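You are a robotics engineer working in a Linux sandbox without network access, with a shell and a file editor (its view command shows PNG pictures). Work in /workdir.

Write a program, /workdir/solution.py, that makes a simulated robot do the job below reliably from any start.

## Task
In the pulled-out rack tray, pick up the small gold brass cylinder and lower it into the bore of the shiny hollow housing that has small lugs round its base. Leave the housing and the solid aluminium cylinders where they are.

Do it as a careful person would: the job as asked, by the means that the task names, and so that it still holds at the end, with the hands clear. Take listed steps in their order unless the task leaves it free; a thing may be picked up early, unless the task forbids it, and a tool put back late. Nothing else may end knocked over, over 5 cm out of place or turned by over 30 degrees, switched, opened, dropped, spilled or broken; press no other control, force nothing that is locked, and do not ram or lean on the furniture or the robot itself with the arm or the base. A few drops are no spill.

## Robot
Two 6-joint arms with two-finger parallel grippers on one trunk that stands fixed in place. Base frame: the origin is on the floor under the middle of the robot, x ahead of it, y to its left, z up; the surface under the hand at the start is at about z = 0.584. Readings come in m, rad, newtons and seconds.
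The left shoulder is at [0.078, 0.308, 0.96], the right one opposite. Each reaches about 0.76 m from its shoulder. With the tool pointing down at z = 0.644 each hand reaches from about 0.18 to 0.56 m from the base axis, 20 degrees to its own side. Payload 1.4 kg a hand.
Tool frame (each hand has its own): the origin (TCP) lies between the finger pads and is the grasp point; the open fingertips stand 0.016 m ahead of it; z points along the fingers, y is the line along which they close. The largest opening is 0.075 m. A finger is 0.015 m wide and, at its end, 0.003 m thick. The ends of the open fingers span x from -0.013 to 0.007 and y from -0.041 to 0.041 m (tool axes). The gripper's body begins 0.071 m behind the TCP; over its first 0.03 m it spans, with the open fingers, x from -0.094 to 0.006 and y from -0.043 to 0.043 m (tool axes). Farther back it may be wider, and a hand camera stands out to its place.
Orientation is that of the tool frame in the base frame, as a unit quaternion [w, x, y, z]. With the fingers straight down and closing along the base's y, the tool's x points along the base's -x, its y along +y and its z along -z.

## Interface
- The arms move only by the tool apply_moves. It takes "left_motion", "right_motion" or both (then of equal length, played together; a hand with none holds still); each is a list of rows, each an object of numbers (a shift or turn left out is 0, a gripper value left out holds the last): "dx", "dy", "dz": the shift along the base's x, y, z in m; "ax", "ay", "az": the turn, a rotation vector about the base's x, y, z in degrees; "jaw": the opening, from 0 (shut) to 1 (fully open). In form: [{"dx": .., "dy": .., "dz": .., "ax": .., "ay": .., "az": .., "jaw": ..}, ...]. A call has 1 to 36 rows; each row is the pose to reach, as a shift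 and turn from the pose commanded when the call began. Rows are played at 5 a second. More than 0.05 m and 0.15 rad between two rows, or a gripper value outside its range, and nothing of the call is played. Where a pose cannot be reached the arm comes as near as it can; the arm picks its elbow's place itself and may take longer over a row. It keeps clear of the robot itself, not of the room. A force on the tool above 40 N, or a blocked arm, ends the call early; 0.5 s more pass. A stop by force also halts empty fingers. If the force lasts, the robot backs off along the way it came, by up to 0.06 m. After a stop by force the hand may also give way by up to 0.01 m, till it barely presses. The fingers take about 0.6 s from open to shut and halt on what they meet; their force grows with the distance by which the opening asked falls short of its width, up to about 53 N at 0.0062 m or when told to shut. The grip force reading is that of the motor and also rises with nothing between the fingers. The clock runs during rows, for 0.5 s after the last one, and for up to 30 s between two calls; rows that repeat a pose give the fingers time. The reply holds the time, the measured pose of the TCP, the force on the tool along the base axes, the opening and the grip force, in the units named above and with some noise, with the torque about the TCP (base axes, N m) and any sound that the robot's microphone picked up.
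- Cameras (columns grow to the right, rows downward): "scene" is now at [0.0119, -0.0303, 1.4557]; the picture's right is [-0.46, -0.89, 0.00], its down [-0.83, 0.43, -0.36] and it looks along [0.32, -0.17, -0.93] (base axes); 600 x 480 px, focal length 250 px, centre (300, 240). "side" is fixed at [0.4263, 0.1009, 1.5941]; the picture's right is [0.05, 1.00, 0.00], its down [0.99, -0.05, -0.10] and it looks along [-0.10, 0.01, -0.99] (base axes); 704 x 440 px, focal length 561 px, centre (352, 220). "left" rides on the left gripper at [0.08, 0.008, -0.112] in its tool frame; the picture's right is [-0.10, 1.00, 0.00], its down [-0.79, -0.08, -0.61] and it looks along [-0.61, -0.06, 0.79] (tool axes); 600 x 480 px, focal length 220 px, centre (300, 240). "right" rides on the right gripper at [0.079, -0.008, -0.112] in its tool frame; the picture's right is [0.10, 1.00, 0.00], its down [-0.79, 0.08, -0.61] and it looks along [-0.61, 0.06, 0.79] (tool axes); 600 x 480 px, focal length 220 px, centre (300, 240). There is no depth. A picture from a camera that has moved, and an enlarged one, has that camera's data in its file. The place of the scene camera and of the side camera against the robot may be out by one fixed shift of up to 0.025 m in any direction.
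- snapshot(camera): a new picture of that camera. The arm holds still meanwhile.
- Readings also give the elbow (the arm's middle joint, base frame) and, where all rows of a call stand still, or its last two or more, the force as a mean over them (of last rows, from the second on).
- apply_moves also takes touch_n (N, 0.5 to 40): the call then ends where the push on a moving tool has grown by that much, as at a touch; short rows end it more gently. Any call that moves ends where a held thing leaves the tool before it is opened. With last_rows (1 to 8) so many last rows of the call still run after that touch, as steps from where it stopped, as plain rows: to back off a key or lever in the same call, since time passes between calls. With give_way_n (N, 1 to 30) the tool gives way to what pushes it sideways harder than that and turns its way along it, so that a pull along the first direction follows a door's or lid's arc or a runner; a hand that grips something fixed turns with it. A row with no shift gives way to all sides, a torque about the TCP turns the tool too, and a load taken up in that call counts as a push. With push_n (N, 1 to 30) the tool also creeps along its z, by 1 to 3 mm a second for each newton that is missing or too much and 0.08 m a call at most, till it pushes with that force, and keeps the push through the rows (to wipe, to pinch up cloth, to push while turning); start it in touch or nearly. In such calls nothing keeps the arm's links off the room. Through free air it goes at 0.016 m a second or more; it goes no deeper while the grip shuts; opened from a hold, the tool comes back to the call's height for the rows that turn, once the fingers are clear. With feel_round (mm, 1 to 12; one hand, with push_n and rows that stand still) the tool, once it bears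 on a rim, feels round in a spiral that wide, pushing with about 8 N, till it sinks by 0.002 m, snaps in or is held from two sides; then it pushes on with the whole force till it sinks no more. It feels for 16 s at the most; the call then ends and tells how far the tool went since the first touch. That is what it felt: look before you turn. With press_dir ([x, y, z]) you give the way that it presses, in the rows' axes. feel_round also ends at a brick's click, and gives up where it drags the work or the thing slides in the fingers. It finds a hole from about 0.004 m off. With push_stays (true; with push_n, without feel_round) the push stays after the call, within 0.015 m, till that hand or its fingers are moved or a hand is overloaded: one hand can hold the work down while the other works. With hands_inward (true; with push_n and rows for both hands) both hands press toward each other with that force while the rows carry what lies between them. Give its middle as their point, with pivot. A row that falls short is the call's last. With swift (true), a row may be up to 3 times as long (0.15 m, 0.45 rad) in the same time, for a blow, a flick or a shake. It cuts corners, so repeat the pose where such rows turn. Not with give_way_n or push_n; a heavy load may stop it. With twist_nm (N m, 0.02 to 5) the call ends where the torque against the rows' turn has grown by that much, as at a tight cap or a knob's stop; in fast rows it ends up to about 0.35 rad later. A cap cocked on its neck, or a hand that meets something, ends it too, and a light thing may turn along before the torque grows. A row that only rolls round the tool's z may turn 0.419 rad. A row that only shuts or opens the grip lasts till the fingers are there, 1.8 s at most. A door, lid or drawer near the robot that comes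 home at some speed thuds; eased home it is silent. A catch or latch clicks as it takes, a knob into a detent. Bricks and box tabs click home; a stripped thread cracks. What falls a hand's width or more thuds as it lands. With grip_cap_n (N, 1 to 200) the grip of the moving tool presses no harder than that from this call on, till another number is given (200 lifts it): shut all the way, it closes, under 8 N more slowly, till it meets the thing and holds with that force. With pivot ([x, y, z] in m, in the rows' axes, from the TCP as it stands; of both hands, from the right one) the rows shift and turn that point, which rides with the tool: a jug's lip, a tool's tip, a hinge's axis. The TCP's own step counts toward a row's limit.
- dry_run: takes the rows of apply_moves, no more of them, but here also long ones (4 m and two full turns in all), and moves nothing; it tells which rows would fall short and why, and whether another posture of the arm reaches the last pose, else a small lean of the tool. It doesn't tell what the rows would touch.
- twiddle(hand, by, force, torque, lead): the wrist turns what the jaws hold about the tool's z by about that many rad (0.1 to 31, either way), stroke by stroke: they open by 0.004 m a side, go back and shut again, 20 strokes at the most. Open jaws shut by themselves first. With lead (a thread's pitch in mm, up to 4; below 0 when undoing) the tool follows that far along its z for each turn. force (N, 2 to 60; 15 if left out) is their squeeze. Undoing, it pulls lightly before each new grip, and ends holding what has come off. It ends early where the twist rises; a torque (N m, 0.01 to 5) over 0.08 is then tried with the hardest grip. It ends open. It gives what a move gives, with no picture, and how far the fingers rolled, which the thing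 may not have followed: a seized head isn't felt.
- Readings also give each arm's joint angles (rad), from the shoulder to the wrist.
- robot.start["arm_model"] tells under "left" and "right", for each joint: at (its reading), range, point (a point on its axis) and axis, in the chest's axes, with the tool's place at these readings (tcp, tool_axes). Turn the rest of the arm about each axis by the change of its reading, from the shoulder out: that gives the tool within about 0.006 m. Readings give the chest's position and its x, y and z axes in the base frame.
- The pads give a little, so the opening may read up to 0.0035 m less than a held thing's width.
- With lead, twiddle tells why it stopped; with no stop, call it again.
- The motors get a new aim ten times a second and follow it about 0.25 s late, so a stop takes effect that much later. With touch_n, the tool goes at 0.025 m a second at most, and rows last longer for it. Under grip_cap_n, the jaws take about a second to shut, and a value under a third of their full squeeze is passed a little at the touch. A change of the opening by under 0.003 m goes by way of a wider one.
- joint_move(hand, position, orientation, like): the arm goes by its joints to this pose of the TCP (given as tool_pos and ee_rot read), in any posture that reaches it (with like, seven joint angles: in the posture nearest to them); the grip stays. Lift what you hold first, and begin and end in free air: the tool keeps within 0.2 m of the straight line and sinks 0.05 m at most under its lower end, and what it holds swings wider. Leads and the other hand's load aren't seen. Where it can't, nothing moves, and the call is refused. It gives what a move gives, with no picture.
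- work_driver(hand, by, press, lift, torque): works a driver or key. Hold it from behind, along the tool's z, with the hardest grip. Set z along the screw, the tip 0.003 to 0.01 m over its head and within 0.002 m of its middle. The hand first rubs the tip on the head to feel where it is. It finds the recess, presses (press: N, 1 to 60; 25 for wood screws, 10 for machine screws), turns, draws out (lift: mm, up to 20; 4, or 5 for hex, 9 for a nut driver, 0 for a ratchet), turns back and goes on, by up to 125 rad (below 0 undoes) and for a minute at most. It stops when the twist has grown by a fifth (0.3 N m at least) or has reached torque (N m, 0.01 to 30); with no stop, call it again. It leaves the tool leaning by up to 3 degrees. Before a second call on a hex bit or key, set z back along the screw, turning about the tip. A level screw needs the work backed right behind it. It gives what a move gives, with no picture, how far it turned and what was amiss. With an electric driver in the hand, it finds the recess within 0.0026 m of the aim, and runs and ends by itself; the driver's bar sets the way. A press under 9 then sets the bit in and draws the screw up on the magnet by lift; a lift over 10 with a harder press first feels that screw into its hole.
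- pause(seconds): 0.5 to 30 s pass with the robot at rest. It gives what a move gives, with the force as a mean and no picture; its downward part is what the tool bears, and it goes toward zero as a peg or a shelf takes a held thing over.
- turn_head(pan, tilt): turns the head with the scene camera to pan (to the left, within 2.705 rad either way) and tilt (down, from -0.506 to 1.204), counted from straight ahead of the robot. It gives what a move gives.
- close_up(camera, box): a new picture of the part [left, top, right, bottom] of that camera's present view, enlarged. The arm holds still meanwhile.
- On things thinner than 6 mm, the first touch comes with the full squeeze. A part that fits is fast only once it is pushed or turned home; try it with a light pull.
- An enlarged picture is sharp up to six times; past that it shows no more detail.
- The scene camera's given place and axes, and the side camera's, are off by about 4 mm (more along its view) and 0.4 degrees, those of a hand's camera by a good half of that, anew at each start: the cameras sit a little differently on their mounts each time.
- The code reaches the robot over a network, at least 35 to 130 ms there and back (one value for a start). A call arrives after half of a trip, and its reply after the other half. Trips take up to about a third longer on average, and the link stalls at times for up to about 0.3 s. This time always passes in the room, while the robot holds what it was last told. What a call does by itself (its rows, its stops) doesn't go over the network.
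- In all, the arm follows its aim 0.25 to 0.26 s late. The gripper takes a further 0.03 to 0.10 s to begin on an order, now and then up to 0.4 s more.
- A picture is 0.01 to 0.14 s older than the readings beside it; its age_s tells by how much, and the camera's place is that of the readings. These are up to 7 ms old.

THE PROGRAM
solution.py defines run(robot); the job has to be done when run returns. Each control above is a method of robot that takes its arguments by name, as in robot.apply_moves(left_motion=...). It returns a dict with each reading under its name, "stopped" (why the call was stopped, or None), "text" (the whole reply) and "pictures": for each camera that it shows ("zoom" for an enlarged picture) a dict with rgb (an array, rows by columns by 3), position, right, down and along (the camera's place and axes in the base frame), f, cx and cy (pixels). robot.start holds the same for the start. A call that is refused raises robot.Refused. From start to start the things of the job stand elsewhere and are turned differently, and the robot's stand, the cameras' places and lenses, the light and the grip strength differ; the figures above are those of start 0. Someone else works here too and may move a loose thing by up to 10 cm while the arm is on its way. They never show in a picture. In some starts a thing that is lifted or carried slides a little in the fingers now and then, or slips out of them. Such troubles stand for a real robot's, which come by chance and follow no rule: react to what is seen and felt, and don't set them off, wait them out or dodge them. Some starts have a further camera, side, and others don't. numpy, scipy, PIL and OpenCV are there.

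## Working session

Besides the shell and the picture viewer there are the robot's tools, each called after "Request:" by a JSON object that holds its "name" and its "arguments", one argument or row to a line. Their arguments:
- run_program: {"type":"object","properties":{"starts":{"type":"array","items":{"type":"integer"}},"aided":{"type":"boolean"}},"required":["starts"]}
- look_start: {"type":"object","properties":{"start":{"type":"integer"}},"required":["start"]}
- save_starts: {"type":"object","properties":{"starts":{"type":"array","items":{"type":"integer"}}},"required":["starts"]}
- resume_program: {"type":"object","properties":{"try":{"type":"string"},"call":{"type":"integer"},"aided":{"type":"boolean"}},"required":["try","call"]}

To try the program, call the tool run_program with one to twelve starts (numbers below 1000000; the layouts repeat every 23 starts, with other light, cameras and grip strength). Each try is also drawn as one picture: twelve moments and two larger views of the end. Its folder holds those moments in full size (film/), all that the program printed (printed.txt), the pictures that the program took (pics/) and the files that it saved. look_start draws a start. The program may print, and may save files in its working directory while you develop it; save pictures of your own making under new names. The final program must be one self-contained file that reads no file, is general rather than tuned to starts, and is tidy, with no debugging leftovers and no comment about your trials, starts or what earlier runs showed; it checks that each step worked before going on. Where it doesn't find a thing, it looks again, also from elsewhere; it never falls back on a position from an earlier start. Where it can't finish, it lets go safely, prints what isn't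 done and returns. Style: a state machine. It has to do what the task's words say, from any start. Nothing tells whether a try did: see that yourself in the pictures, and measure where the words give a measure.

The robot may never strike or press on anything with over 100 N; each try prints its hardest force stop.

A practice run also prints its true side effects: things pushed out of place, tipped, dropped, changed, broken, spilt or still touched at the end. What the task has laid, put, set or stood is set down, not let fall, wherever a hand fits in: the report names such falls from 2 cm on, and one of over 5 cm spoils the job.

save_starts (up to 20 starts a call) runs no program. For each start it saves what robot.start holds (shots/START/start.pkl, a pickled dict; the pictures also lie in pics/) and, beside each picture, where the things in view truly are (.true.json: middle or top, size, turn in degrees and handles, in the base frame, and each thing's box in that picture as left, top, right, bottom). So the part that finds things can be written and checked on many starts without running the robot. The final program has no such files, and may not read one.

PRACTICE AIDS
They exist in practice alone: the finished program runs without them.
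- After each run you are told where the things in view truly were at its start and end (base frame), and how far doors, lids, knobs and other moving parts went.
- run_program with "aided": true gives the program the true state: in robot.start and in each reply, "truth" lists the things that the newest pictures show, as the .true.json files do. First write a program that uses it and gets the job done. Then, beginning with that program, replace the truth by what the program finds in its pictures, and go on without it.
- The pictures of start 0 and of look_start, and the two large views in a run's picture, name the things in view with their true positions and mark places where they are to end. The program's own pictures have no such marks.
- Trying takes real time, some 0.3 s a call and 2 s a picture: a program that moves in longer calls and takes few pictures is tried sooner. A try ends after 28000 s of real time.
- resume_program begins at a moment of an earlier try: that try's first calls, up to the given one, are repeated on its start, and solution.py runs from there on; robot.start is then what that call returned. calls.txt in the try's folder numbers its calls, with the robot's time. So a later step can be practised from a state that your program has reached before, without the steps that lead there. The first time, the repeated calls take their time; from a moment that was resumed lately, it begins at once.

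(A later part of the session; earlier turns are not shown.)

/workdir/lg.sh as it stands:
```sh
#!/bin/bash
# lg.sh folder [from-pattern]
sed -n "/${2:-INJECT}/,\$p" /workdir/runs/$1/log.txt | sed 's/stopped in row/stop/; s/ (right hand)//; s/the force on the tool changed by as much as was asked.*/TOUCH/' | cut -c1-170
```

```bash
cd /workdir && ./lg.sh 042_start37 locate | head -150
```

```text
locate (call 0) 
make_room (call 0) ('left', Tray(middle=array([0.68 , 0.32 , 0.584]), axes=array([[ 0.70710678,  0.70710678,  0.        ],
       [ 0.70710678, -0.70710678, -0.        ]])))
  #1r t2.7 d[24.5, -148.6, 109.4] a[0.1, 0.5, -0.2]  -> [296.4, -141.4, 980.8] w0.0748 F[0.4, 1.4, -1.7] 
survey (call 2) 
  #3l t5.2 d[0.0, 0.0, 0.0] a[0.0, 0.0, 0.0]  -> [273.2, 283.4, 949.9] w0.0753 F[-0.7, 0.3, 0.6] 
    truth [([0.383, 0.192, 0.611], 0, -106.0), ([0.264, 0.074, 0.612], 0, 58.0)]
    find_housing left p[263.1, 72.6, 637.7] ax[0.2, -0.0, 57.3] sup 0.72
    find_billet left p[382.2, 190.9, 608.5] ax[0.6, -0.4, 57.3] sup 1.00
plan (call 9) 
  #14l t9.2 d[0.0, 0.0, 0.0] a[0.0, 0.0, 0.0]  -> [273.2, 283.5, 949.9] w0.0639 F[0.1, 0.5, -0.2] 
  #16l t12.4 d[104.1, -91.1, -238.7] a[-1.4, -12.1, -18.7]  -> [377.5, 192.3, 713.0] w0.0639 F[-3.1, 1.5, 2.6] 
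approach (call 16) Grasp(heading=-18.713943503052334, lean=12, by_ends=False)
    truth [([0.383, 0.192, 0.611], 0, -106.0), ([0.264, 0.074, 0.612], 0, 58.0)]
    find_billet left p[383.8, 186.3, 608.5] ax[0.4, -0.2, 57.3] sup 1.00
  #19l t14.4 d[2.0, -4.6, -47.6] a[0.2, -0.1, -0.5]  -> [377.6, 188.2, 666.9] w0.0639 F[-2.6, 1.6, 3.6] 
    truth [([0.452, 0.206, 0.611], 0, -99.0), ([0.264, 0.074, 0.612], 0, 58.0)]
    find_billet left None
survey (call 21) 
  #22l t17.4 d[0.0, 0.0, 54.3] a[0.0, 0.0, 0.0]  -> [379.4, 187.1, 714.6] w0.0639 F[2.7, -0.6, -1.6] 
  #23l t18.9 d[0.0, 0.0, 0.0] a[0.0, 0.0, 0.0]  -> [377.7, 187.3, 714.5] w0.075 F[2.7, -0.9, -2.8] 
  #24l t19.9 d[0.0, 0.0, 6.7] a[0.0, 0.0, 0.0]  -> [378.3, 187.6, 720.3] w0.075 F[1.9, 0.9, -2.1] 
  #26l t22.5 d[7.8, 53.0, 195.7] a[3.0, 11.5, 8.8]  -> [385.0, 239.9, 916.3] w0.075 F[-1.1, -1.3, -1.1] 
    truth [([0.452, 0.206, 0.611], 0, -99.0), ([0.264, 0.074, 0.612], 0, 58.0)]
    find_housing left p[264.4, 72.3, 639.5] ax[0.5, -0.0, 57.3] sup 0.73
    find_billet left p[452.0, 204.6, 609.2] ax[0.5, -0.3, 57.3] sup 1.00
plan (call 32) 
  #37l t26.6 d[0.0, 0.0, 0.0] a[0.0, 0.0, 0.0]  -> [384.6, 239.7, 916.7] w0.064 F[-1.1, -0.2, -2.1] 
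  #39l t29.3 d[62.3, -34.0, -205.5] a[-2.7, -12.2, -3.2]  -> [448.7, 206.5, 719.5] w0.064 F[-2.2, 0.0, 2.2] 
  #40l t30.4 d[-1.8, -0.8, -8.3] a[0.2, 0.8, -0.3]  -> [447.9, 206.5, 709.3] w0.064 F[1.7, -0.5, -0.4] 
approach (call 40) Grasp(heading=-13.682498013672108, lean=12, by_ends=False)
    truth [([0.452, 0.206, 0.611], 0, -99.0), ([0.264, 0.074, 0.612], 0, 58.0)]
    find_billet left p[453.5, 200.1, 609.0] ax[0.4, -0.1, 57.3] sup 1.00
  #43l t32.4 d[1.0, -5.3, -43.4] a[-0.2, 0.3, -0.1]  -> [446.9, 202.3, 665.4] w0.064 F[-3.3, 2.0, 1.6] 
    truth [([0.452, 0.206, 0.611], 0, -99.0), ([0.264, 0.074, 0.612], 0, 58.0)]
    find_billet left p[453.1, 199.8, 608.7] ax[0.3, -0.1, 57.3] sup 1.00
  #46l t34.5 d[1.3, -1.3, -28.0] a[-0.3, -0.2, 0.5] T -> [449.0, 201.2, 638.2] w0.064 F[-3.9, 0.7, 3.1] 
    truth [([0.452, 0.206, 0.611], 0, -99.0), ([0.264, 0.074, 0.612], 0, 58.0)]
    find_billet left p[453.4, 199.6, 608.4] ax[0.6, -0.2, 57.3] sup 1.00
grip (call 48) 
  #49l t36.6 d[0.0, 0.0, 0.0] a[0.0, 0.0, 0.0]  -> [450.7, 202.0, 638.3] w0.0394 F[-0.4, 1.3, 1.9] 
lift (call 49) 
  #50l t38.4 d[17.8, -4.5, 32.3] a[-0.8, -3.3, 0.0]  -> [450.6, 201.3, 648.8] w0.0394 F[4.2, 0.9, -9.0] 
  #51l t40.4 d[0.1, 0.7, 72.4] a[-0.0, 0.0, 0.1]  -> [465.5, 197.8, 732.6] w0.0 F[-0.2, -0.3, 0.0] stop 6 (left hand): the held thing left the tool; the commanded pose is
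survey (call 51) 
  #52l t42.2 d[0.0, 0.0, 0.0] a[0.0, 0.0, 0.0]  -> [465.5, 197.7, 732.6] w0.0747 F[-0.6, 0.9, 0.0] 
  #54l t44.8 d[-79.4, 42.9, 183.4] a[2.9, 14.2, 3.1]  -> [384.0, 240.0, 911.9] w0.0747 F[0.4, -0.9, -1.3] 
    truth [([0.453, 0.204, 0.611], 0, -98.0), ([0.264, 0.074, 0.612], 0, 58.0)]
    find_housing left p[264.3, 72.3, 639.7] ax[0.5, 0.2, 57.3] sup 0.73
    find_billet left p[452.6, 201.7, 608.9] ax[0.7, -0.3, 57.3] sup 1.00
plan (call 60) 
  #65l t49.1 d[0.0, 0.0, 0.0] a[0.0, 0.0, 0.0]  -> [384.5, 240.0, 913.1] w0.064 F[0.8, -0.9, -1.3] 
  #67l t51.7 d[63.0, -37.2, -201.9] a[-2.3, -12.6, -3.9]  -> [451.3, 204.2, 718.6] w0.064 F[-2.4, 0.7, 3.6] 
  #68l t52.7 d[-3.8, -1.4, -7.4] a[0.6, 1.3, -0.3]  -> [445.8, 201.9, 710.5] w0.064 F[-3.5, 0.8, 1.5] 
approach (call 68) Grasp(heading=-14.056254408511549, lean=12, by_ends=False)
    truth [([0.453, 0.204, 0.611], 0, -98.0), ([0.264, 0.074, 0.612], 0, 58.0)]
    find_billet left p[454.0, 197.4, 608.8] ax[0.4, -0.2, 57.3] sup 1.00
  #71l t54.6 d[3.6, -3.5, -44.8] a[-0.2, -0.3, 0.2]  -> [448.3, 198.1, 666.8] w0.064 F[-3.9, 1.9, 1.8] 
    truth [([0.453, 0.204, 0.611], 0, -98.0), ([0.264, 0.074, 0.612], 0, 58.0)]
    find_billet left p[454.0, 197.2, 608.9] ax[0.4, -0.2, 57.3] sup 1.00
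  #74l t56.7 d[0.8, 0.3, -29.2] a[-0.2, -0.3, 0.5] T -> [448.1, 198.3, 636.9] w0.064 F[-3.7, 1.0, 2.7] 
    truth [([0.453, 0.204, 0.611], 0, -98.0), ([0.264, 0.074, 0.612], 0, 58.0)]
    find_billet left p[454.0, 197.4, 608.7] ax[0.4, -0.3, 57.3] sup 1.00
grip (call 76) 
  #77l t58.8 d[0.0, 0.0, 0.0] a[0.0, 0.0, 0.0]  -> [450.6, 199.2, 636.8] w0.0397 F[-1.8, 0.7, 2.0] 
lift (call 77) 
  #78l t60.6 d[17.8, -4.6, 32.4] a[-0.9, -3.3, -0.0]  -> [449.5, 199.8, 646.3] w0.0397 F[1.1, -0.7, -8.4] 
  #79l t62.8 d[1.2, -0.6, 75.0] a[-0.0, -0.4, -0.2]  -> [468.1, 194.6, 734.4] w0.0001 F[-0.1, 0.1, -0.6] stop 7 (left hand): the held thing left the tool; the commanded p
survey (call 79) 
  #80l t64.6 d[0.0, 0.0, 0.0] a[0.0, 0.0, 0.0]  -> [468.0, 194.8, 734.3] w0.075 F[-0.4, -0.6, -0.6] 
  #82l t67.2 d[-81.9, 45.8, 181.7] a[2.8, 15.3, 3.3]  -> [383.0, 241.9, 911.7] w0.075 F[-0.5, -0.8, -2.9] 
    truth [([0.452, 0.197, 0.611], 0, -99.0), ([0.264, 0.074, 0.612], 0, 58.0)]
    find_housing left p[264.5, 72.0, 639.3] ax[0.4, 0.1, 57.3] sup 0.73
    find_billet left p[452.1, 194.4, 609.0] ax[0.6, -0.3, 57.3] sup 1.00
plan (call 88) 
  #93l t71.3 d[0.0, 0.0, 0.0] a[0.0, 0.0, 0.0]  -> [383.5, 241.7, 913.0] w0.064 F[-0.6, -0.4, -1.3] 
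  #95l t74.0 d[63.5, -46.1, -201.8] a[-2.6, -12.3, -4.6]  -> [445.9, 197.0, 716.2] w0.064 F[-3.0, 1.5, 2.0] 
approach (call 95) Grasp(heading=-15.070738231581055, lean=12, by_ends=False)
    truth [([0.452, 0.197, 0.611], 0, -99.0), ([0.264, 0.074, 0.612], 0, 58.0)]
    find_billet left p[453.2, 190.0, 608.9] ax[0.4, -0.1, 57.3] sup 1.00
  #98l t76.1 d[2.8, -5.8, -50.4] a[0.0, 0.1, -0.4]  -> [450.8, 190.2, 667.3] w0.064 F[-4.5, 1.0, 2.5] 
    truth [([0.452, 0.197, 0.611], 0, -99.0), ([0.264, 0.074, 0.612], 0, 58.0)]
    find_billet left p[453.1, 189.7, 608.9] ax[0.4, -0.1, 57.3] sup 1.00
  #101l t78.2 d[-2.5, 0.7, -29.7] a[0.2, 0.6, 0.3] T -> [448.7, 190.2, 637.3] w0.064 F[-2.9, 1.2, 2.2] 
    truth [([0.452, 0.197, 0.611], 0, -99.0), ([0.264, 0.074, 0.612], 0, 58.0)]
    find_billet left p[453.3, 189.7, 608.6] ax[0.6, -0.3, 57.3] sup 1.00
grip (call 103) 
  #104l t80.2 d[0.0, 0.0, 0.0] a[0.0, 0.0, 0.0]  -> [449.2, 191.7, 637.1] w0.0394 F[-3.3, 1.7, 2.7] 
lift (call 104) 
  #105l t81.9 d[17.7, -4.9, 32.5] a[-0.9, -3.3, -0.0]  -> [449.6, 190.1, 646.8] w0.0394 F[2.1, -0.4, -8.8] 
  #106l t83.7 d[-0.4, 1.7, 74.4] a[0.2, -0.0, 0.1]  -> [449.8, 190.5, 720.4] w0.0394 F[1.2, -0.1, -7.4] 
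    truth [([0.451, 0.192, 0.694], 0, -99.0), ([0.264, 0.074, 0.612], 0, 58.0)]
    follow_billet left p[453.1, 185.9, 692.3] ax[0.7, -0.3, 57.3] sup 0.96
    foot-rim [188.3, 114.1, 24.8] angle 0.8 held [1.4, -3.7, 28.4] [-21.6, 0.3, -97.6]
carry (call 108) 
  #111l t87.3 d[-197.0, -119.6, -8.4] a[0.1, 0.5, -33.1]  -> [259.9, 74.6, 723.4] w0.0392 F[4.1, -3.9, -10.4] 
align (call 111) 
    truth [([0.262, 0.077, 0.693], 0, -132.0), ([0.264, 0.074, 0.612], 0, 58.0)]
    follow_housing left p[262.3, 66.1, 641.0] ax[-0.1, 0.6, 57.3] sup 0.70
    follow_billet left p[260.8, 68.4, 692.1] ax[0.6, -0.3, 57.3] sup 0.98
    foot-rim [-1.7, 2.2, 23.6] angle 1.1 held [1.4, -3.3, 31.8] [-21.9, -0.1, -97.6]
  #115l t89.8 d[1.7, -2.2, -11.4] a[-0.0, -0.0, -0.0]  -> [262.2, 72.2, 716.1] w0.0392 F[-1.6, 1.4, -2.8] 
  #116l t90.8 d[-0.7, 0.3, -4.4] a[0.6, 0.6, -0.1]  -> [262.6, 72.0, 712.1] w0.0392 F[-3.8, 3.2, -3.3] 
    truth [([0.265, 0.074, 0.682], 0, -132.0), ([0.264, 0.074, 0.612], 0, 58.0)]
    follow_housing left p[261.9, 66.3, 640.3] ax[-0.1, 0.6, 57.3] sup 0.70
    follow_billet left p[263.6, 65.6, 681.0] ax[0.5, -0.3, 57.3] sup 0.96
    foot-rim [1.5, -0.8, 13.2] angle 1.0 held [1.3, -3.4, 31.6] [-22.0, -0.1, -97.5]
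insert (call 119) 
  #120l t93.9 d[0.0, 0.0, -26.0] a[0.0, 0.0, 0.0] T -> [262.6, 73.1, 687.7] w0.0392 F[-1.2, 0.7, -2.8] 
    truth [([0.264, 0.074, 0.658], 0, -133.0), ([0.264, 0.074, 0.612], 0, 58.0)]
    follow_housing left p[262.3, 66.8, 639.7] ax[-0.2, 0.7, 57.3] sup 0.66
    follow_billet left p[263.6, 66.2, 656.0] ax[1.1, -1.2, 57.3] sup 0.99
    foot-rim [0.7, 0.0, -11.2] angle 2.3 held [0.9, -3.8, 32.2] [-23.6, -0.1, -97.2]
  #124l t98.0 d[0.0, 0.0, -52.8] a[0.0, 0.0, 0.0] T -> [262.8, 71.9, 653.3] w0.0392 F[-1.5, -0.1, 0.0] stop 12 (left hand): TOUCH
    truth [([0.265, 0.074, 0.624], 0, -133.0), ([0.264, 0.074, 0.612], 0, 58.0)]
    follow_housing left p[262.1, 66.9, 639.2] ax[-0.1, 0.8, 57.3] sup 0.59
    follow_billet left p[264.4, 64.9, 621.1] ax[0.1, 0.8, 57.3] sup 1.00
    foot-rim [2.1, -1.7, -45.6] angle 0.2 held [0.7, -3.3, 32.8] [-20.1, 0.7, -98.0]
release (call 127) 
  #128l t101.1 d[0.0, 0.0, 0.0] a[0.0, 0.0, 0.0]  -> [261.2, 72.4, 652.9] w0.0433 F[-0.1, 0.5, 0.3] 
  #129l t103.1 d[0.0, 0.0, 30.0] a[0.0, 0.0, 0.0]  -> [262.3, 71.1, 679.0] w0.0433 F[0.7, -0.6, -2.3] 
  #130l t104.7 d[0.0, 0.0, 0.0] a[0.0, 0.0, 0.0]  -> [262.4, 71.2, 679.1] w0.0751 F[1.9, -1.0, -2.8] 
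  #131l t106.0 d[0.0, 0.0, 42.1] a[0.0, 0.0, 0.0]  -> [262.3, 70.8, 723.4] w0.0751 F[1.4, -1.1, -2.8] 
verify (call 131) 
    truth [([0.266, 0.073, 0.624], 0, -133.0), ([0.264, 0.074, 0.612], 0, 57.0)]
    follow_housing left p[262.0, 66.0, 639.5] ax[-0.3, 0.9, 57.3] sup 0.69
    follow_billet left p[264.1, 64.4, 621.9] ax[-0.2, 0.9, 57.3] sup 1.00
withdraw (call 134) 
  #136l t110.6 d[123.8, 169.8, 192.6] a[6.2, 10.5, 37.7]  -> [386.0, 241.1, 919.2] w0.0751 F[-7.3, 1.0, -1.9] 
Done: the brass cylinder stands in the housing's bore.
```

Request:
{"name": "run_program", "arguments": {
  "starts": [106,129,152,175,198,221,244,267,290,313,336,359],
  "aided": true
}}

```text
start 106: the program ran to its end; ended at 55 s after 79 calls; force stops 0; side effects: none; picture: runs/043_start106/film.png
truly, at the start (base frame, m): 40 x 55 mm brass billet middle [0.383, 0.192, 0.611], turned -106.0 degrees; machined housing middle [0.264, 0.074, 0.612], turned 58.0 degrees; 120 x 57 mm aluminium disc middle [0.46, 0.383, 0.612], turned -130.0 degrees
truly, at the end (base frame, m): 40 x 55 mm brass billet middle [0.264, 0.076, 0.624], turned -155.0 degrees; machined housing middle [0.264, 0.074, 0.612], turned 57.0 degrees; 120 x 57 mm aluminium disc middle [0.46, 0.383, 0.612], turned -130.0 degrees
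truly, parts that move: upper middle rack drawer slides from 0 (shut) to 527 (open) mm: 527 at the start, 527 to 527 on the way, 527 at the end
locate make_room survey inspect plan approach grip lift carry align insert release verify withdraw

Done: the brass cylinder stands in the housing's bore.

start 129: the program ran to its end; ended at 56 s after 71 calls; force stops 0; side effects: none; picture: runs/043_start129/film.png
truly, at the start (base frame, m): 40 x 55 mm brass billet middle [0.383, 0.192, 0.611], turned -106.0 degrees; machined housing middle [0.264, 0.074, 0.612], turned 58.0 degrees; 120 x 57 mm aluminium disc middle [0.46, 0.383, 0.612], turned -130.0 degrees; plywood offcut middle [0.726, -0.148, 0.977], turned -135.0 degrees; 89 x 160 mm aluminium billet middle [0.774, -0.061, 0.841], turned -115.0 degrees
truly, at the end (base frame, m): 40 x 55 mm brass billet middle [0.264, 0.075, 0.624], turned -155.0 degrees; machined housing middle [0.264, 0.074, 0.612], turned 58.0 degrees; 120 x 57 mm aluminium disc middle [0.46, 0.383, 0.612], turned -130.0 degrees
truly, parts that move: upper middle rack drawer slides from 0 (shut) to 527 (open) mm: 527 at the start, 527 to 527 on the way, 527 at the end
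locate make_room survey plan approach grip lift carry align insert release verify withdraw

Done: the brass cylinder stands in the housing's bore.

start 152: the program ran to its end; ended at 55 s after 68 calls; force stops 0; side effects: none; picture: runs/043_start152/film.png
truly, at the start (base frame, m): 40 x 55 mm brass billet middle [0.383, 0.192, 0.611], turned -106.0 degrees; machined housing middle [0.264, 0.074, 0.612], turned 58.0 degrees; 120 x 57 mm aluminium disc middle [0.46, 0.383, 0.612], turned -130.0 degrees
truly, at the end (base frame, m): 40 x 55 mm brass billet middle [0.262, 0.077, 0.623], turned -155.0 degrees; machined housing middle [0.264, 0.074, 0.612], turned 58.0 degrees; 120 x 57 mm aluminium disc middle [0.46, 0.383, 0.612], turned -130.0 degrees
truly, parts that move: upper middle rack drawer slides from 0 (shut) to 527 (open) mm: 527 at the start, 527 to 527 on the way, 527 at the end
locate make_room survey plan approach grip lift carry align insert release verify withdraw

Done: the brass cylinder stands in the housing's bore.

start 175: the program ran to its end; ended at 52 s after 63 calls; force stops 0; side effects: none; picture: runs/043_start175/film.png
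truly, at the start (base frame, m): 40 x 55 mm brass billet middle [0.383, 0.192, 0.611], turned -106.0 degrees; machined housing middle [0.264, 0.074, 0.612], turned 58.0 degrees; 120 x 57 mm aluminium disc middle [0.46, 0.383, 0.612], turned -130.0 degrees
truly, at the end (base frame, m): 40 x 55 mm brass billet middle [0.263, 0.075, 0.624], turned -155.0 degrees; machined housing middle [0.264, 0.074, 0.612], turned 58.0 degrees; 120 x 57 mm aluminium disc middle [0.46, 0.383, 0.612], turned -130.0 degrees
truly, parts that move: upper middle rack drawer slides from 0 (shut) to 527 (open) mm: 527 at the start, 527 to 527 on the way, 527 at the end
locate make_room survey plan approach grip lift carry align insert release verify withdraw

Done: the brass cylinder stands in the housing's bore.

start 198: the program ran to its end; ended at 53 s after 63 calls; force stops 0; side effects: none; picture: runs/043_start198/film.png
truly, at the start (base frame, m): 40 x 55 mm brass billet middle [0.383, 0.192, 0.611], turned -106.0 degrees; machined housing middle [0.264, 0.074, 0.612], turned 58.0 degrees; 120 x 57 mm aluminium disc middle [0.46, 0.383, 0.612], turned -130.0 degrees
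truly, at the end (base frame, m): 40 x 55 mm brass billet middle [0.263, 0.075, 0.624], turned -154.0 degrees; machined housing middle [0.264, 0.074, 0.612], turned 58.0 degrees; 120 x 57 mm aluminium disc middle [0.46, 0.383, 0.612], turned -130.0 degrees
truly, parts that move: upper middle rack drawer slides from 0 (shut) to 527 (open) mm: 527 at the start, 527 to 527 on the way, 527 at the end
locate make_room survey plan approach grip lift carry align insert release verify withdraw

Done: the brass cylinder stands in the housing's bore.

start 221: the program ran to its end; ended at 54 s after 71 calls; force stops 0; side effects: none; picture: runs/043_start221/film.png
truly, at the start (base frame, m): 40 x 55 mm brass billet middle [0.383, 0.192, 0.611], turned -106.0 degrees; machined housing middle [0.264, 0.074, 0.612], turned 58.0 degrees; 120 x 57 mm aluminium disc middle [0.46, 0.383, 0.612], turned -130.0 degrees
truly, at the end (base frame, m): 40 x 55 mm brass billet middle [0.263, 0.076, 0.624], turned -156.0 degrees; machined housing middle [0.264, 0.074, 0.612], turned 57.0 degrees; 120 x 57 mm aluminium disc middle [0.46, 0.383, 0.612], turned -130.0 degrees
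truly, parts that move: upper middle rack drawer slides from 0 (shut) to 527 (open) mm: 527 at the start, 527 to 527 on the way, 527 at the end
locate make_room survey plan approach grip lift carry align insert release verify withdraw

Done: the brass cylinder stands in the housing's bore.

start 244: the program ran to its end; ended at 50 s after 69 calls; force stops 0; side effects: none; picture: runs/043_start244/film.png
truly, at the start (base frame, m): 40 x 55 mm brass billet middle [0.383, 0.192, 0.611], turned -106.0 degrees; machined housing middle [0.264, 0.074, 0.612], turned 58.0 degrees; 120 x 57 mm aluminium disc middle [0.46, 0.383, 0.612], turned -130.0 degrees
truly, at the end (base frame, m): 40 x 55 mm brass billet middle [0.263, 0.075, 0.624], turned -155.0 degrees; machined housing middle [0.264, 0.074, 0.612], turned 58.0 degrees; 120 x 57 mm aluminium disc middle [0.46, 0.383, 0.612], turned -130.0 degrees
truly, parts that move: upper middle rack drawer slides from 0 (shut) to 527 (open) mm: 527 at the start, 527 to 527 on the way, 527 at the end
locate make_room survey plan approach grip lift carry align insert release verify withdraw

Done: the brass cylinder stands in the housing's bore.

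start 267: the program ran to its end; ended at 63 s after 79 calls; force stops 0; side effects: none; picture: runs/043_start267/film.png
truly, at the start (base frame, m): 40 x 55 mm brass billet middle [0.383, 0.192, 0.611], turned -106.0 degrees; machined housing middle [0.264, 0.074, 0.612], turned 58.0 degrees; 120 x 57 mm aluminium disc middle [0.46, 0.383, 0.612], turned -130.0 degrees
truly, at the end (base frame, m): 40 x 55 mm brass billet middle [0.263, 0.076, 0.624], turned -133.0 degrees; machined housing middle [0.264, 0.074, 0.612], turned 58.0 degrees; 120 x 57 mm aluminium disc middle [0.46, 0.383, 0.612], turned -130.0 degrees
truly, parts that move: upper middle rack drawer slides from 0 (shut) to 527 (open) mm: 527 at the start, 527 to 527 on the way, 527 at the end
locate make_room survey plan approach plan approach grip lift carry align insert release verify withdraw

Done: the brass cylinder stands in the housing's bore.

start 290: the program ran to its end; ended at 52 s after 63 calls; force stops 0; side effects: none; picture: runs/043_start290/film.png
truly, at the start (base frame, m): 40 x 55 mm brass billet middle [0.383, 0.192, 0.611], turned -106.0 degrees; machined housing middle [0.264, 0.074, 0.612], turned 58.0 degrees; 120 x 57 mm aluminium disc middle [0.46, 0.383, 0.612], turned -130.0 degrees
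truly, at the end (base frame, m): 40 x 55 mm brass billet middle [0.264, 0.075, 0.624], turned -155.0 degrees; machined housing middle [0.264, 0.074, 0.612], turned 57.0 degrees; 120 x 57 mm aluminium disc middle [0.46, 0.383, 0.612], turned -130.0 degrees
truly, parts that move: upper middle rack drawer slides from 0 (shut) to 527 (open) mm: 527 at the start, 527 to 527 on the way, 527 at the end
locate make_room survey plan approach grip lift carry align insert release verify withdraw

Done: the brass cylinder stands in the housing's bore.

start 313: the program ran to its end; ended at 47 s after 59 calls; force stops 0; side effects: none; picture: runs/043_start313/film.png
truly, at the start (base frame, m): 40 x 55 mm brass billet middle [0.383, 0.192, 0.611], turned -106.0 degrees; machined housing middle [0.264, 0.074, 0.612], turned 58.0 degrees; 120 x 57 mm aluminium disc middle [0.46, 0.383, 0.612], turned -130.0 degrees; plywood offcut middle [0.726, -0.148, 0.977], turned -135.0 degrees; 89 x 160 mm aluminium billet middle [0.774, -0.061, 0.841], turned -115.0 degrees
truly, at the end (base frame, m): 40 x 55 mm brass billet middle [0.262, 0.075, 0.624], turned -153.0 degrees; machined housing middle [0.264, 0.074, 0.612], turned 58.0 degrees; 120 x 57 mm aluminium disc middle [0.46, 0.383, 0.612], turned -130.0 degrees
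truly, parts that move: upper middle rack drawer slides from 0 (shut) to 527 (open) mm: 527 at the start, 527 to 527 on the way, 527 at the end
locate make_room survey plan approach grip lift carry align insert release verify withdraw

Done: the brass cylinder stands in the housing's bore.

start 336: the program ran to its end; ended at 80 s after 115 calls; force stops 0; side effects: none; picture: runs/043_start336/film.png
truly, at the start (base frame, m): 40 x 55 mm brass billet middle [0.383, 0.192, 0.611], turned -106.0 degrees; machined housing middle [0.264, 0.074, 0.612], turned 58.0 degrees; 120 x 57 mm aluminium disc middle [0.46, 0.383, 0.612], turned -130.0 degrees; upper middle rack drawer middle [0.676, 0.314, 0.576], slid to 0.527 (shut 0.0, open 0.527); 114 x 57 mm aluminium disc middle [0.72, 0.264, 0.612], turned 22.0 degrees
truly, at the end (base frame, m): 40 x 55 mm brass billet middle [0.262, 0.075, 0.624], turned -142.0 degrees; machined housing middle [0.264, 0.074, 0.612], turned 58.0 degrees; 120 x 57 mm aluminium disc middle [0.46, 0.383, 0.612], turned -130.0 degrees
truly, parts that move: upper middle rack drawer slides from 0 (shut) to 527 (open) mm: 527 at the start, 527 to 527 on the way, 527 at the end
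locate make_room survey inspect plan approach plan approach grip lift survey plan approach grip lift carry align insert release verify withdraw
#53 stopped in row 6 (left hand): the held thing left the tool; the commanded pose is now the measured one
Done: the brass cylinder stands in the housing's bore.

start 359: the program ran to its end; ended at 53 s after 64 calls; force stops 0; side effects: none; picture: runs/043_start359/film.png
truly, at the start (base frame, m): 40 x 55 mm brass billet middle [0.383, 0.192, 0.611], turned -106.0 degrees; machined housing middle [0.264, 0.074, 0.612], turned 58.0 degrees; 120 x 57 mm aluminium disc middle [0.46, 0.383, 0.612], turned -130.0 degrees
truly, at the end (base frame, m): 40 x 55 mm brass billet middle [0.262, 0.076, 0.623], turned -155.0 degrees; machined housing middle [0.264, 0.074, 0.612], turned 57.0 degrees; 120 x 57 mm aluminium disc middle [0.46, 0.383, 0.612], turned -130.0 degrees
truly, parts that move: upper middle rack drawer slides from 0 (shut) to 527 (open) mm: 527 at the start, 527 to 527 on the way, 527 at the end
locate make_room survey plan approach grip lift carry align insert release verify withdraw

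Done: the brass cylinder stands in the housing's bore.
```

Request:
{"name": "run_program", "arguments": {
  "starts": [207,208,209,210,211,212,213,214,215,216,217,218],
  "aided": true
}}

```text
start 207: the program ran to its end; ended at 85 s after 104 calls; force stops 0; side effects: none; picture: runs/044_start207/film.png
truly, at the start (base frame, m): 40 x 55 mm brass billet middle [0.553, -0.042, 0.611], turned 65.0 degrees; machined housing middle [0.376, -0.139, 0.612], turned 155.0 degrees; plywood offcut middle [0.409, -0.618, 0.977], turned 180.0 degrees; 89 x 160 mm aluminium billet middle [0.504, -0.59, 0.841], turned -160.0 degrees
truly, at the end (base frame, m): 40 x 55 mm brass billet middle [0.376, -0.14, 0.624], turned 70.0 degrees; machined housing middle [0.376, -0.139, 0.612], turned 155.0 degrees; plywood offcut middle [0.409, -0.618, 0.977], turned 180.0 degrees; 89 x 160 mm aluminium billet middle [0.504, -0.59, 0.841], turned -160.0 degrees
truly, parts that move: upper middle rack drawer slides from 0 (shut) to 527 (open) mm: 527 at the start, 527 to 527 on the way, 527 at the end
locate make_room survey plan approach survey plan approach grip lift carry align insert release verify withdraw

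Done: the brass cylinder stands in the housing's bore.

start 208: the program ran to its end; ended at 65 s after 164 calls; force stops 0; side effects: none; picture: runs/044_start208/film.png
truly, at the start (base frame, m): 40 x 55 mm brass billet middle [0.427, -0.151, 0.611], turned -98.0 degrees; machined housing middle [0.232, -0.109, 0.612], turned 75.0 degrees; plywood offcut middle [0.409, -0.618, 0.977], turned -180.0 degrees; 89 x 160 mm aluminium billet middle [0.504, -0.59, 0.841], turned -160.0 degrees
truly, at the end (base frame, m): 40 x 55 mm brass billet middle [0.233, -0.106, 0.623], turned -54.0 degrees; machined housing middle [0.232, -0.109, 0.612], turned 75.0 degrees; 120 x 57 mm aluminium disc middle [0.643, -0.054, 0.612], turned -175.0 degrees; plywood offcut middle [0.409, -0.618, 0.977], turned -180.0 degrees; 89 x 160 mm aluminium billet middle [0.504, -0.59, 0.841], turned -160.0 degrees
truly, parts that move: upper middle rack drawer slides from 0 (shut) to 527 (open) mm: 527 at the start, 527 to 527 on the way, 527 at the end
locate make_room survey inspect plan approach grip lift carry align insert release verify withdraw

Done: the brass cylinder stands in the housing's bore.

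start 209: the program ran to its end; ended at 77 s after 82 calls; force stops 0; side effects: none; picture: runs/044_start209/film.png
truly, at the start (base frame, m): 40 x 55 mm brass billet middle [0.435, -0.014, 0.611], turned 61.0 degrees; machined housing middle [0.311, -0.079, 0.612], turned -40.0 degrees; 120 x 57 mm aluminium disc middle [0.585, -0.054, 0.612], turned -175.0 degrees; 89 x 160 mm aluminium billet middle [0.504, -0.59, 0.841], turned -160.0 degrees
truly, at the end (base frame, m): 40 x 55 mm brass billet middle [0.31, -0.082, 0.624], turned 66.0 degrees; machined housing middle [0.31, -0.08, 0.612], turned -36.0 degrees; 120 x 57 mm aluminium disc middle [0.585, -0.054, 0.612], turned -175.0 degrees; plywood offcut middle [0.409, -0.618, 0.977], turned 180.0 degrees; 114 x 57 mm aluminium disc middle [0.685, -0.323, 0.612], turned -23.0 degrees
truly, parts that move: upper middle rack drawer slides from 0 (shut) to 527 (open) mm: 527 at the start, 527 to 527 on the way, 527 at the end
locate make_room survey plan approach grip lift survey plan approach grip lift carry align insert release verify withdraw

Done: the brass cylinder stands in the housing's bore.

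start 210: the program ran to its end; ended at 52 s after 60 calls; force stops 0; side effects: none; picture: runs/044_start210/film.png
truly, at the start (base frame, m): 40 x 55 mm brass billet middle [0.479, -0.009, 0.611], turned 152.0 degrees; machined housing middle [0.287, -0.122, 0.612], turned 42.0 degrees; plywood offcut middle [0.459, -0.618, 0.977], turned 180.0 degrees; 89 x 160 mm aluminium billet middle [0.554, -0.59, 0.841], turned -160.0 degrees
truly, at the end (base frame, m): 40 x 55 mm brass billet middle [0.287, -0.122, 0.624], turned 153.0 degrees; machined housing middle [0.287, -0.122, 0.612], turned 42.0 degrees; 120 x 57 mm aluminium disc middle [0.597, -0.054, 0.612], turned -175.0 degrees; plywood offcut middle [0.459, -0.618, 0.977], turned 180.0 degrees
truly, parts that move: upper middle rack drawer slides from 0 (shut) to 527 (open) mm: 527 at the start, 527 to 527 on the way, 527 at the end
locate make_room survey plan approach grip lift carry align insert release verify withdraw

Done: the brass cylinder stands in the housing's bore.

start 211: the program ran to its end; ended at 83 s after 107 calls; force stops 0; side effects: none; picture: runs/044_start211/film.png
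truly, at the start (base frame, m): 40 x 55 mm brass billet middle [0.586, -0.281, 0.611], turned 78.0 degrees; machined housing middle [0.339, -0.178, 0.612], turned 150.0 degrees; plywood offcut middle [0.409, -0.618, 0.977], turned -180.0 degrees; 89 x 160 mm aluminium billet middle [0.504, -0.59, 0.841], turned -160.0 degrees
truly, at the end (base frame, m): 40 x 55 mm brass billet middle [0.339, -0.177, 0.624], turned 94.0 degrees; machined housing middle [0.339, -0.178, 0.612], turned 150.0 degrees; plywood offcut middle [0.409, -0.618, 0.977], turned -180.0 degrees; 120 x 57 mm aluminium disc middle [0.7, -0.128, 0.612], turned -175.0 degrees; 89 x 160 mm aluminium billet middle [0.504, -0.59, 0.841], turned -160.0 degrees
truly, parts that move: upper middle rack drawer slides from 0 (shut) to 527 (open) mm: 527 at the start, 527 to 527 on the way, 527 at the end; upper middle drawer runner slides from 0 (shut) to 266 (open) mm: 263.5 at the start, 263.5 to 263.5 on the way, 263.5 at the end
locate make_room survey plan approach grip lift survey plan approach grip lift carry align insert release verify withdraw
#24 stopped in row 6 (right hand): the held thing left the tool; the commanded pose is now the measured one
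Done: the brass cylinder stands in the housing's bore.

start 212: the program ran to its end; ended at 57 s after 76 calls; force stops 0; side effects: none; picture: runs/044_start212/film.png
truly, at the start (base frame, m): 40 x 55 mm brass billet middle [0.445, -0.122, 0.611], turned -131.0 degrees; machined housing middle [0.293, -0.189, 0.612], turned -167.0 degrees; plywood offcut middle [0.409, -0.618, 0.977], turned -180.0 degrees; 89 x 160 mm aluminium billet middle [0.504, -0.59, 0.841], turned -160.0 degrees
truly, at the end (base frame, m): 40 x 55 mm brass billet middle [0.296, -0.189, 0.623], turned -102.0 degrees; machined housing middle [0.293, -0.189, 0.612], turned -167.0 degrees; plywood offcut middle [0.409, -0.618, 0.977], turned -180.0 degrees; 120 x 57 mm aluminium disc middle [0.7, -0.102, 0.612], turned -175.0 degrees; 89 x 160 mm aluminium billet middle [0.504, -0.59, 0.841], turned -160.0 degrees
truly, parts that move: upper middle rack drawer slides from 0 (shut) to 527 (open) mm: 527 at the start, 527 to 527 on the way, 527 at the end
locate make_room survey plan approach plan approach grip lift carry align insert release verify withdraw

Done: the brass cylinder stands in the housing's bore.

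start 213: the program ran to its end; ended at 123 s after 193 calls; force stops 0; side effects: none; picture: runs/044_start213/film.png
truly, at the start (base frame, m): 40 x 55 mm brass billet middle [0.553, -0.051, 0.611], turned 87.0 degrees; machined housing middle [0.435, -0.083, 0.612], turned -44.0 degrees; plywood offcut middle [0.409, -0.618, 0.977], turned 180.0 degrees; 89 x 160 mm aluminium billet middle [0.504, -0.59, 0.841], turned -160.0 degrees; 120 x 57 mm aluminium disc middle [0.7, -0.145, 0.612], turned -175.0 degrees
truly, at the end (base frame, m): 40 x 55 mm brass billet middle [0.433, -0.084, 0.623], turned 87.0 degrees; machined housing middle [0.435, -0.083, 0.612], turned -44.0 degrees; 120 x 57 mm aluminium disc middle [0.7, -0.145, 0.612], turned -175.0 degrees; plywood offcut middle [0.409, -0.618, 0.977], turned 180.0 degrees; 89 x 160 mm aluminium billet middle [0.504, -0.59, 0.841], turned -160.0 degrees
truly, parts that move: upper middle rack drawer slides from 0 (shut) to 527 (open) mm: 527 at the start, 527 to 527 on the way, 527 at the end
locate make_room survey plan approach plan approach grip lift carry align insert release verify survey plan approach grip lift carry align insert release verify withdraw

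Done: the brass cylinder stands in the housing's bore.

start 214: the program ran to its end; ended at 106 s after 173 calls; force stops 0; side effects: none; picture: runs/044_start214/film.png
truly, at the start (base frame, m): 40 x 55 mm brass billet middle [0.575, -0.122, 0.611], turned 90.0 degrees; machined housing middle [0.421, -0.078, 0.612], turned -163.0 degrees; plywood offcut middle [0.459, -0.618, 0.977], turned 180.0 degrees; 89 x 160 mm aluminium billet middle [0.554, -0.59, 0.841], turned -160.0 degrees
truly, at the end (base frame, m): 40 x 55 mm brass billet middle [0.422, -0.078, 0.624], turned 103.0 degrees; machined housing middle [0.421, -0.078, 0.612], turned -163.0 degrees; plywood offcut middle [0.459, -0.618, 0.977], turned 180.0 degrees
truly, parts that move: upper middle rack drawer slides from 0 (shut) to 527 (open) mm: 527 at the start, 527 to 527 on the way, 527 at the end
locate make_room survey plan approach grip lift survey plan approach grip lift survey plan approach grip lift carry align insert release verify withdraw
#41 stopped in row 9 (right hand): the held thing left the tool; the commanded pose is now the measured one
#89 stopped in row 6 (right hand): the held thing left the tool; the commanded pose is now the measured one
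Done: the brass cylinder stands in the housing's bore.

start 215: the program ran to its end; ended at 91 s after 101 calls; force stops 0; side effects: none; picture: runs/044_start215/film.png
truly, at the start (base frame, m): 40 x 55 mm brass billet middle [0.509, -0.248, 0.611], turned -151.0 degrees; machined housing middle [0.317, -0.096, 0.612], turned 18.0 degrees; plywood offcut middle [0.409, -0.618, 0.977], turned 180.0 degrees; 89 x 160 mm aluminium billet middle [0.504, -0.59, 0.841], turned -160.0 degrees
truly, at the end (base frame, m): 40 x 55 mm brass billet middle [0.318, -0.095, 0.624], turned -121.0 degrees; machined housing middle [0.317, -0.096, 0.612], turned 18.0 degrees; 120 x 57 mm aluminium disc middle [0.7, -0.187, 0.612], turned -175.0 degrees; plywood offcut middle [0.409, -0.618, 0.977], turned 180.0 degrees; 89 x 160 mm aluminium billet middle [0.504, -0.59, 0.841], turned -160.0 degrees
truly, parts that move: upper middle rack drawer slides from 0 (shut) to 527 (open) mm: 527 at the start, 527 to 527 on the way, 527 at the end; upper middle drawer runner slides from 0 (shut) to 266 (open) mm: 263.5 at the start, 263.5 to 263.5 on the way, 263.5 at the end
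locate make_room survey plan approach grip lift survey plan approach survey plan approach grip lift carry align insert release verify withdraw
#23 stopped in row 6 (right hand): the held thing left the tool; the commanded pose is now the measured one
Done: the brass cylinder stands in the housing's bore.

start 216: the program ran to its end; ended at 52 s after 54 calls; force stops 0; side effects: none; picture: runs/044_start216/film.png
truly, at the start (base frame, m): 40 x 55 mm brass billet middle [0.537, -0.092, 0.611], turned -63.0 degrees; machined housing middle [0.417, -0.107, 0.612], turned 9.0 degrees; plywood offcut middle [0.409, -0.618, 0.977], turned 180.0 degrees; 89 x 160 mm aluminium billet middle [0.504, -0.59, 0.841], turned -160.0 degrees
truly, at the end (base frame, m): 40 x 55 mm brass billet middle [0.418, -0.106, 0.624], turned -58.0 degrees; machined housing middle [0.417, -0.107, 0.612], turned 9.0 degrees; plywood offcut middle [0.409, -0.618, 0.977], turned 180.0 degrees
truly, parts that move: upper middle rack drawer slides from 0 (shut) to 527 (open) mm: 527 at the start, 527 to 527 on the way, 527 at the end
locate make_room survey plan approach grip lift carry align insert release verify withdraw

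Done: the brass cylinder stands in the housing's bore.

start 217: the program ran to its end; ended at 61 s after 71 calls; force stops 0; side effects: none; picture: runs/044_start217/film.png
truly, at the start (base frame, m): 40 x 55 mm brass billet middle [0.478, -0.181, 0.611], turned -58.0 degrees; machined housing middle [0.292, -0.079, 0.612], turned 75.0 degrees; plywood offcut middle [0.459, -0.618, 0.977], turned 180.0 degrees; 89 x 160 mm aluminium billet middle [0.554, -0.59, 0.841], turned -160.0 degrees
truly, at the end (base frame, m): 40 x 55 mm brass billet middle [0.291, -0.078, 0.624], turned -7.0 degrees; machined housing middle [0.292, -0.079, 0.612], turned 75.0 degrees; 120 x 57 mm aluminium disc middle [0.67, -0.054, 0.612], turned -175.0 degrees; plywood offcut middle [0.459, -0.618, 0.977], turned 180.0 degrees
truly, parts that move: upper middle rack drawer slides from 0 (shut) to 527 (open) mm: 527 at the start, 527 to 527 on the way, 527 at the end; upper middle drawer runner slides from 0 (shut) to 266 (open) mm: 263.5 at the start, 263.5 to 263.5 on the way, 263.5 at the end
locate make_room survey plan approach plan approach grip lift carry align insert release verify withdraw

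Done: the brass cylinder stands in the housing's bore.

start 218: the program ran to its end; ended at 53 s after 61 calls; force stops 0; side effects: none; picture: runs/044_start218/film.png
truly, at the start (base frame, m): 40 x 55 mm brass billet middle [0.52, -0.184, 0.611], turned 153.0 degrees; machined housing middle [0.411, -0.256, 0.612], turned 75.0 degrees; plywood offcut middle [0.409, -0.668, 0.977], turned -180.0 degrees; 89 x 160 mm aluminium billet middle [0.504, -0.64, 0.841], turned -160.0 degrees
truly, at the end (base frame, m): 40 x 55 mm brass billet middle [0.408, -0.257, 0.623], turned 146.0 degrees; machined housing middle [0.411, -0.256, 0.612], turned 75.0 degrees; 120 x 57 mm aluminium disc middle [0.7, -0.194, 0.612], turned -175.0 degrees
truly, parts that move: upper middle rack drawer slides from 0 (shut) to 527 (open) mm: 527 at the start, 527 to 527 on the way, 527 at the end
locate make_room survey plan approach grip lift carry align insert release verify withdraw

Done: the brass cylinder stands in the housing's bore.
```

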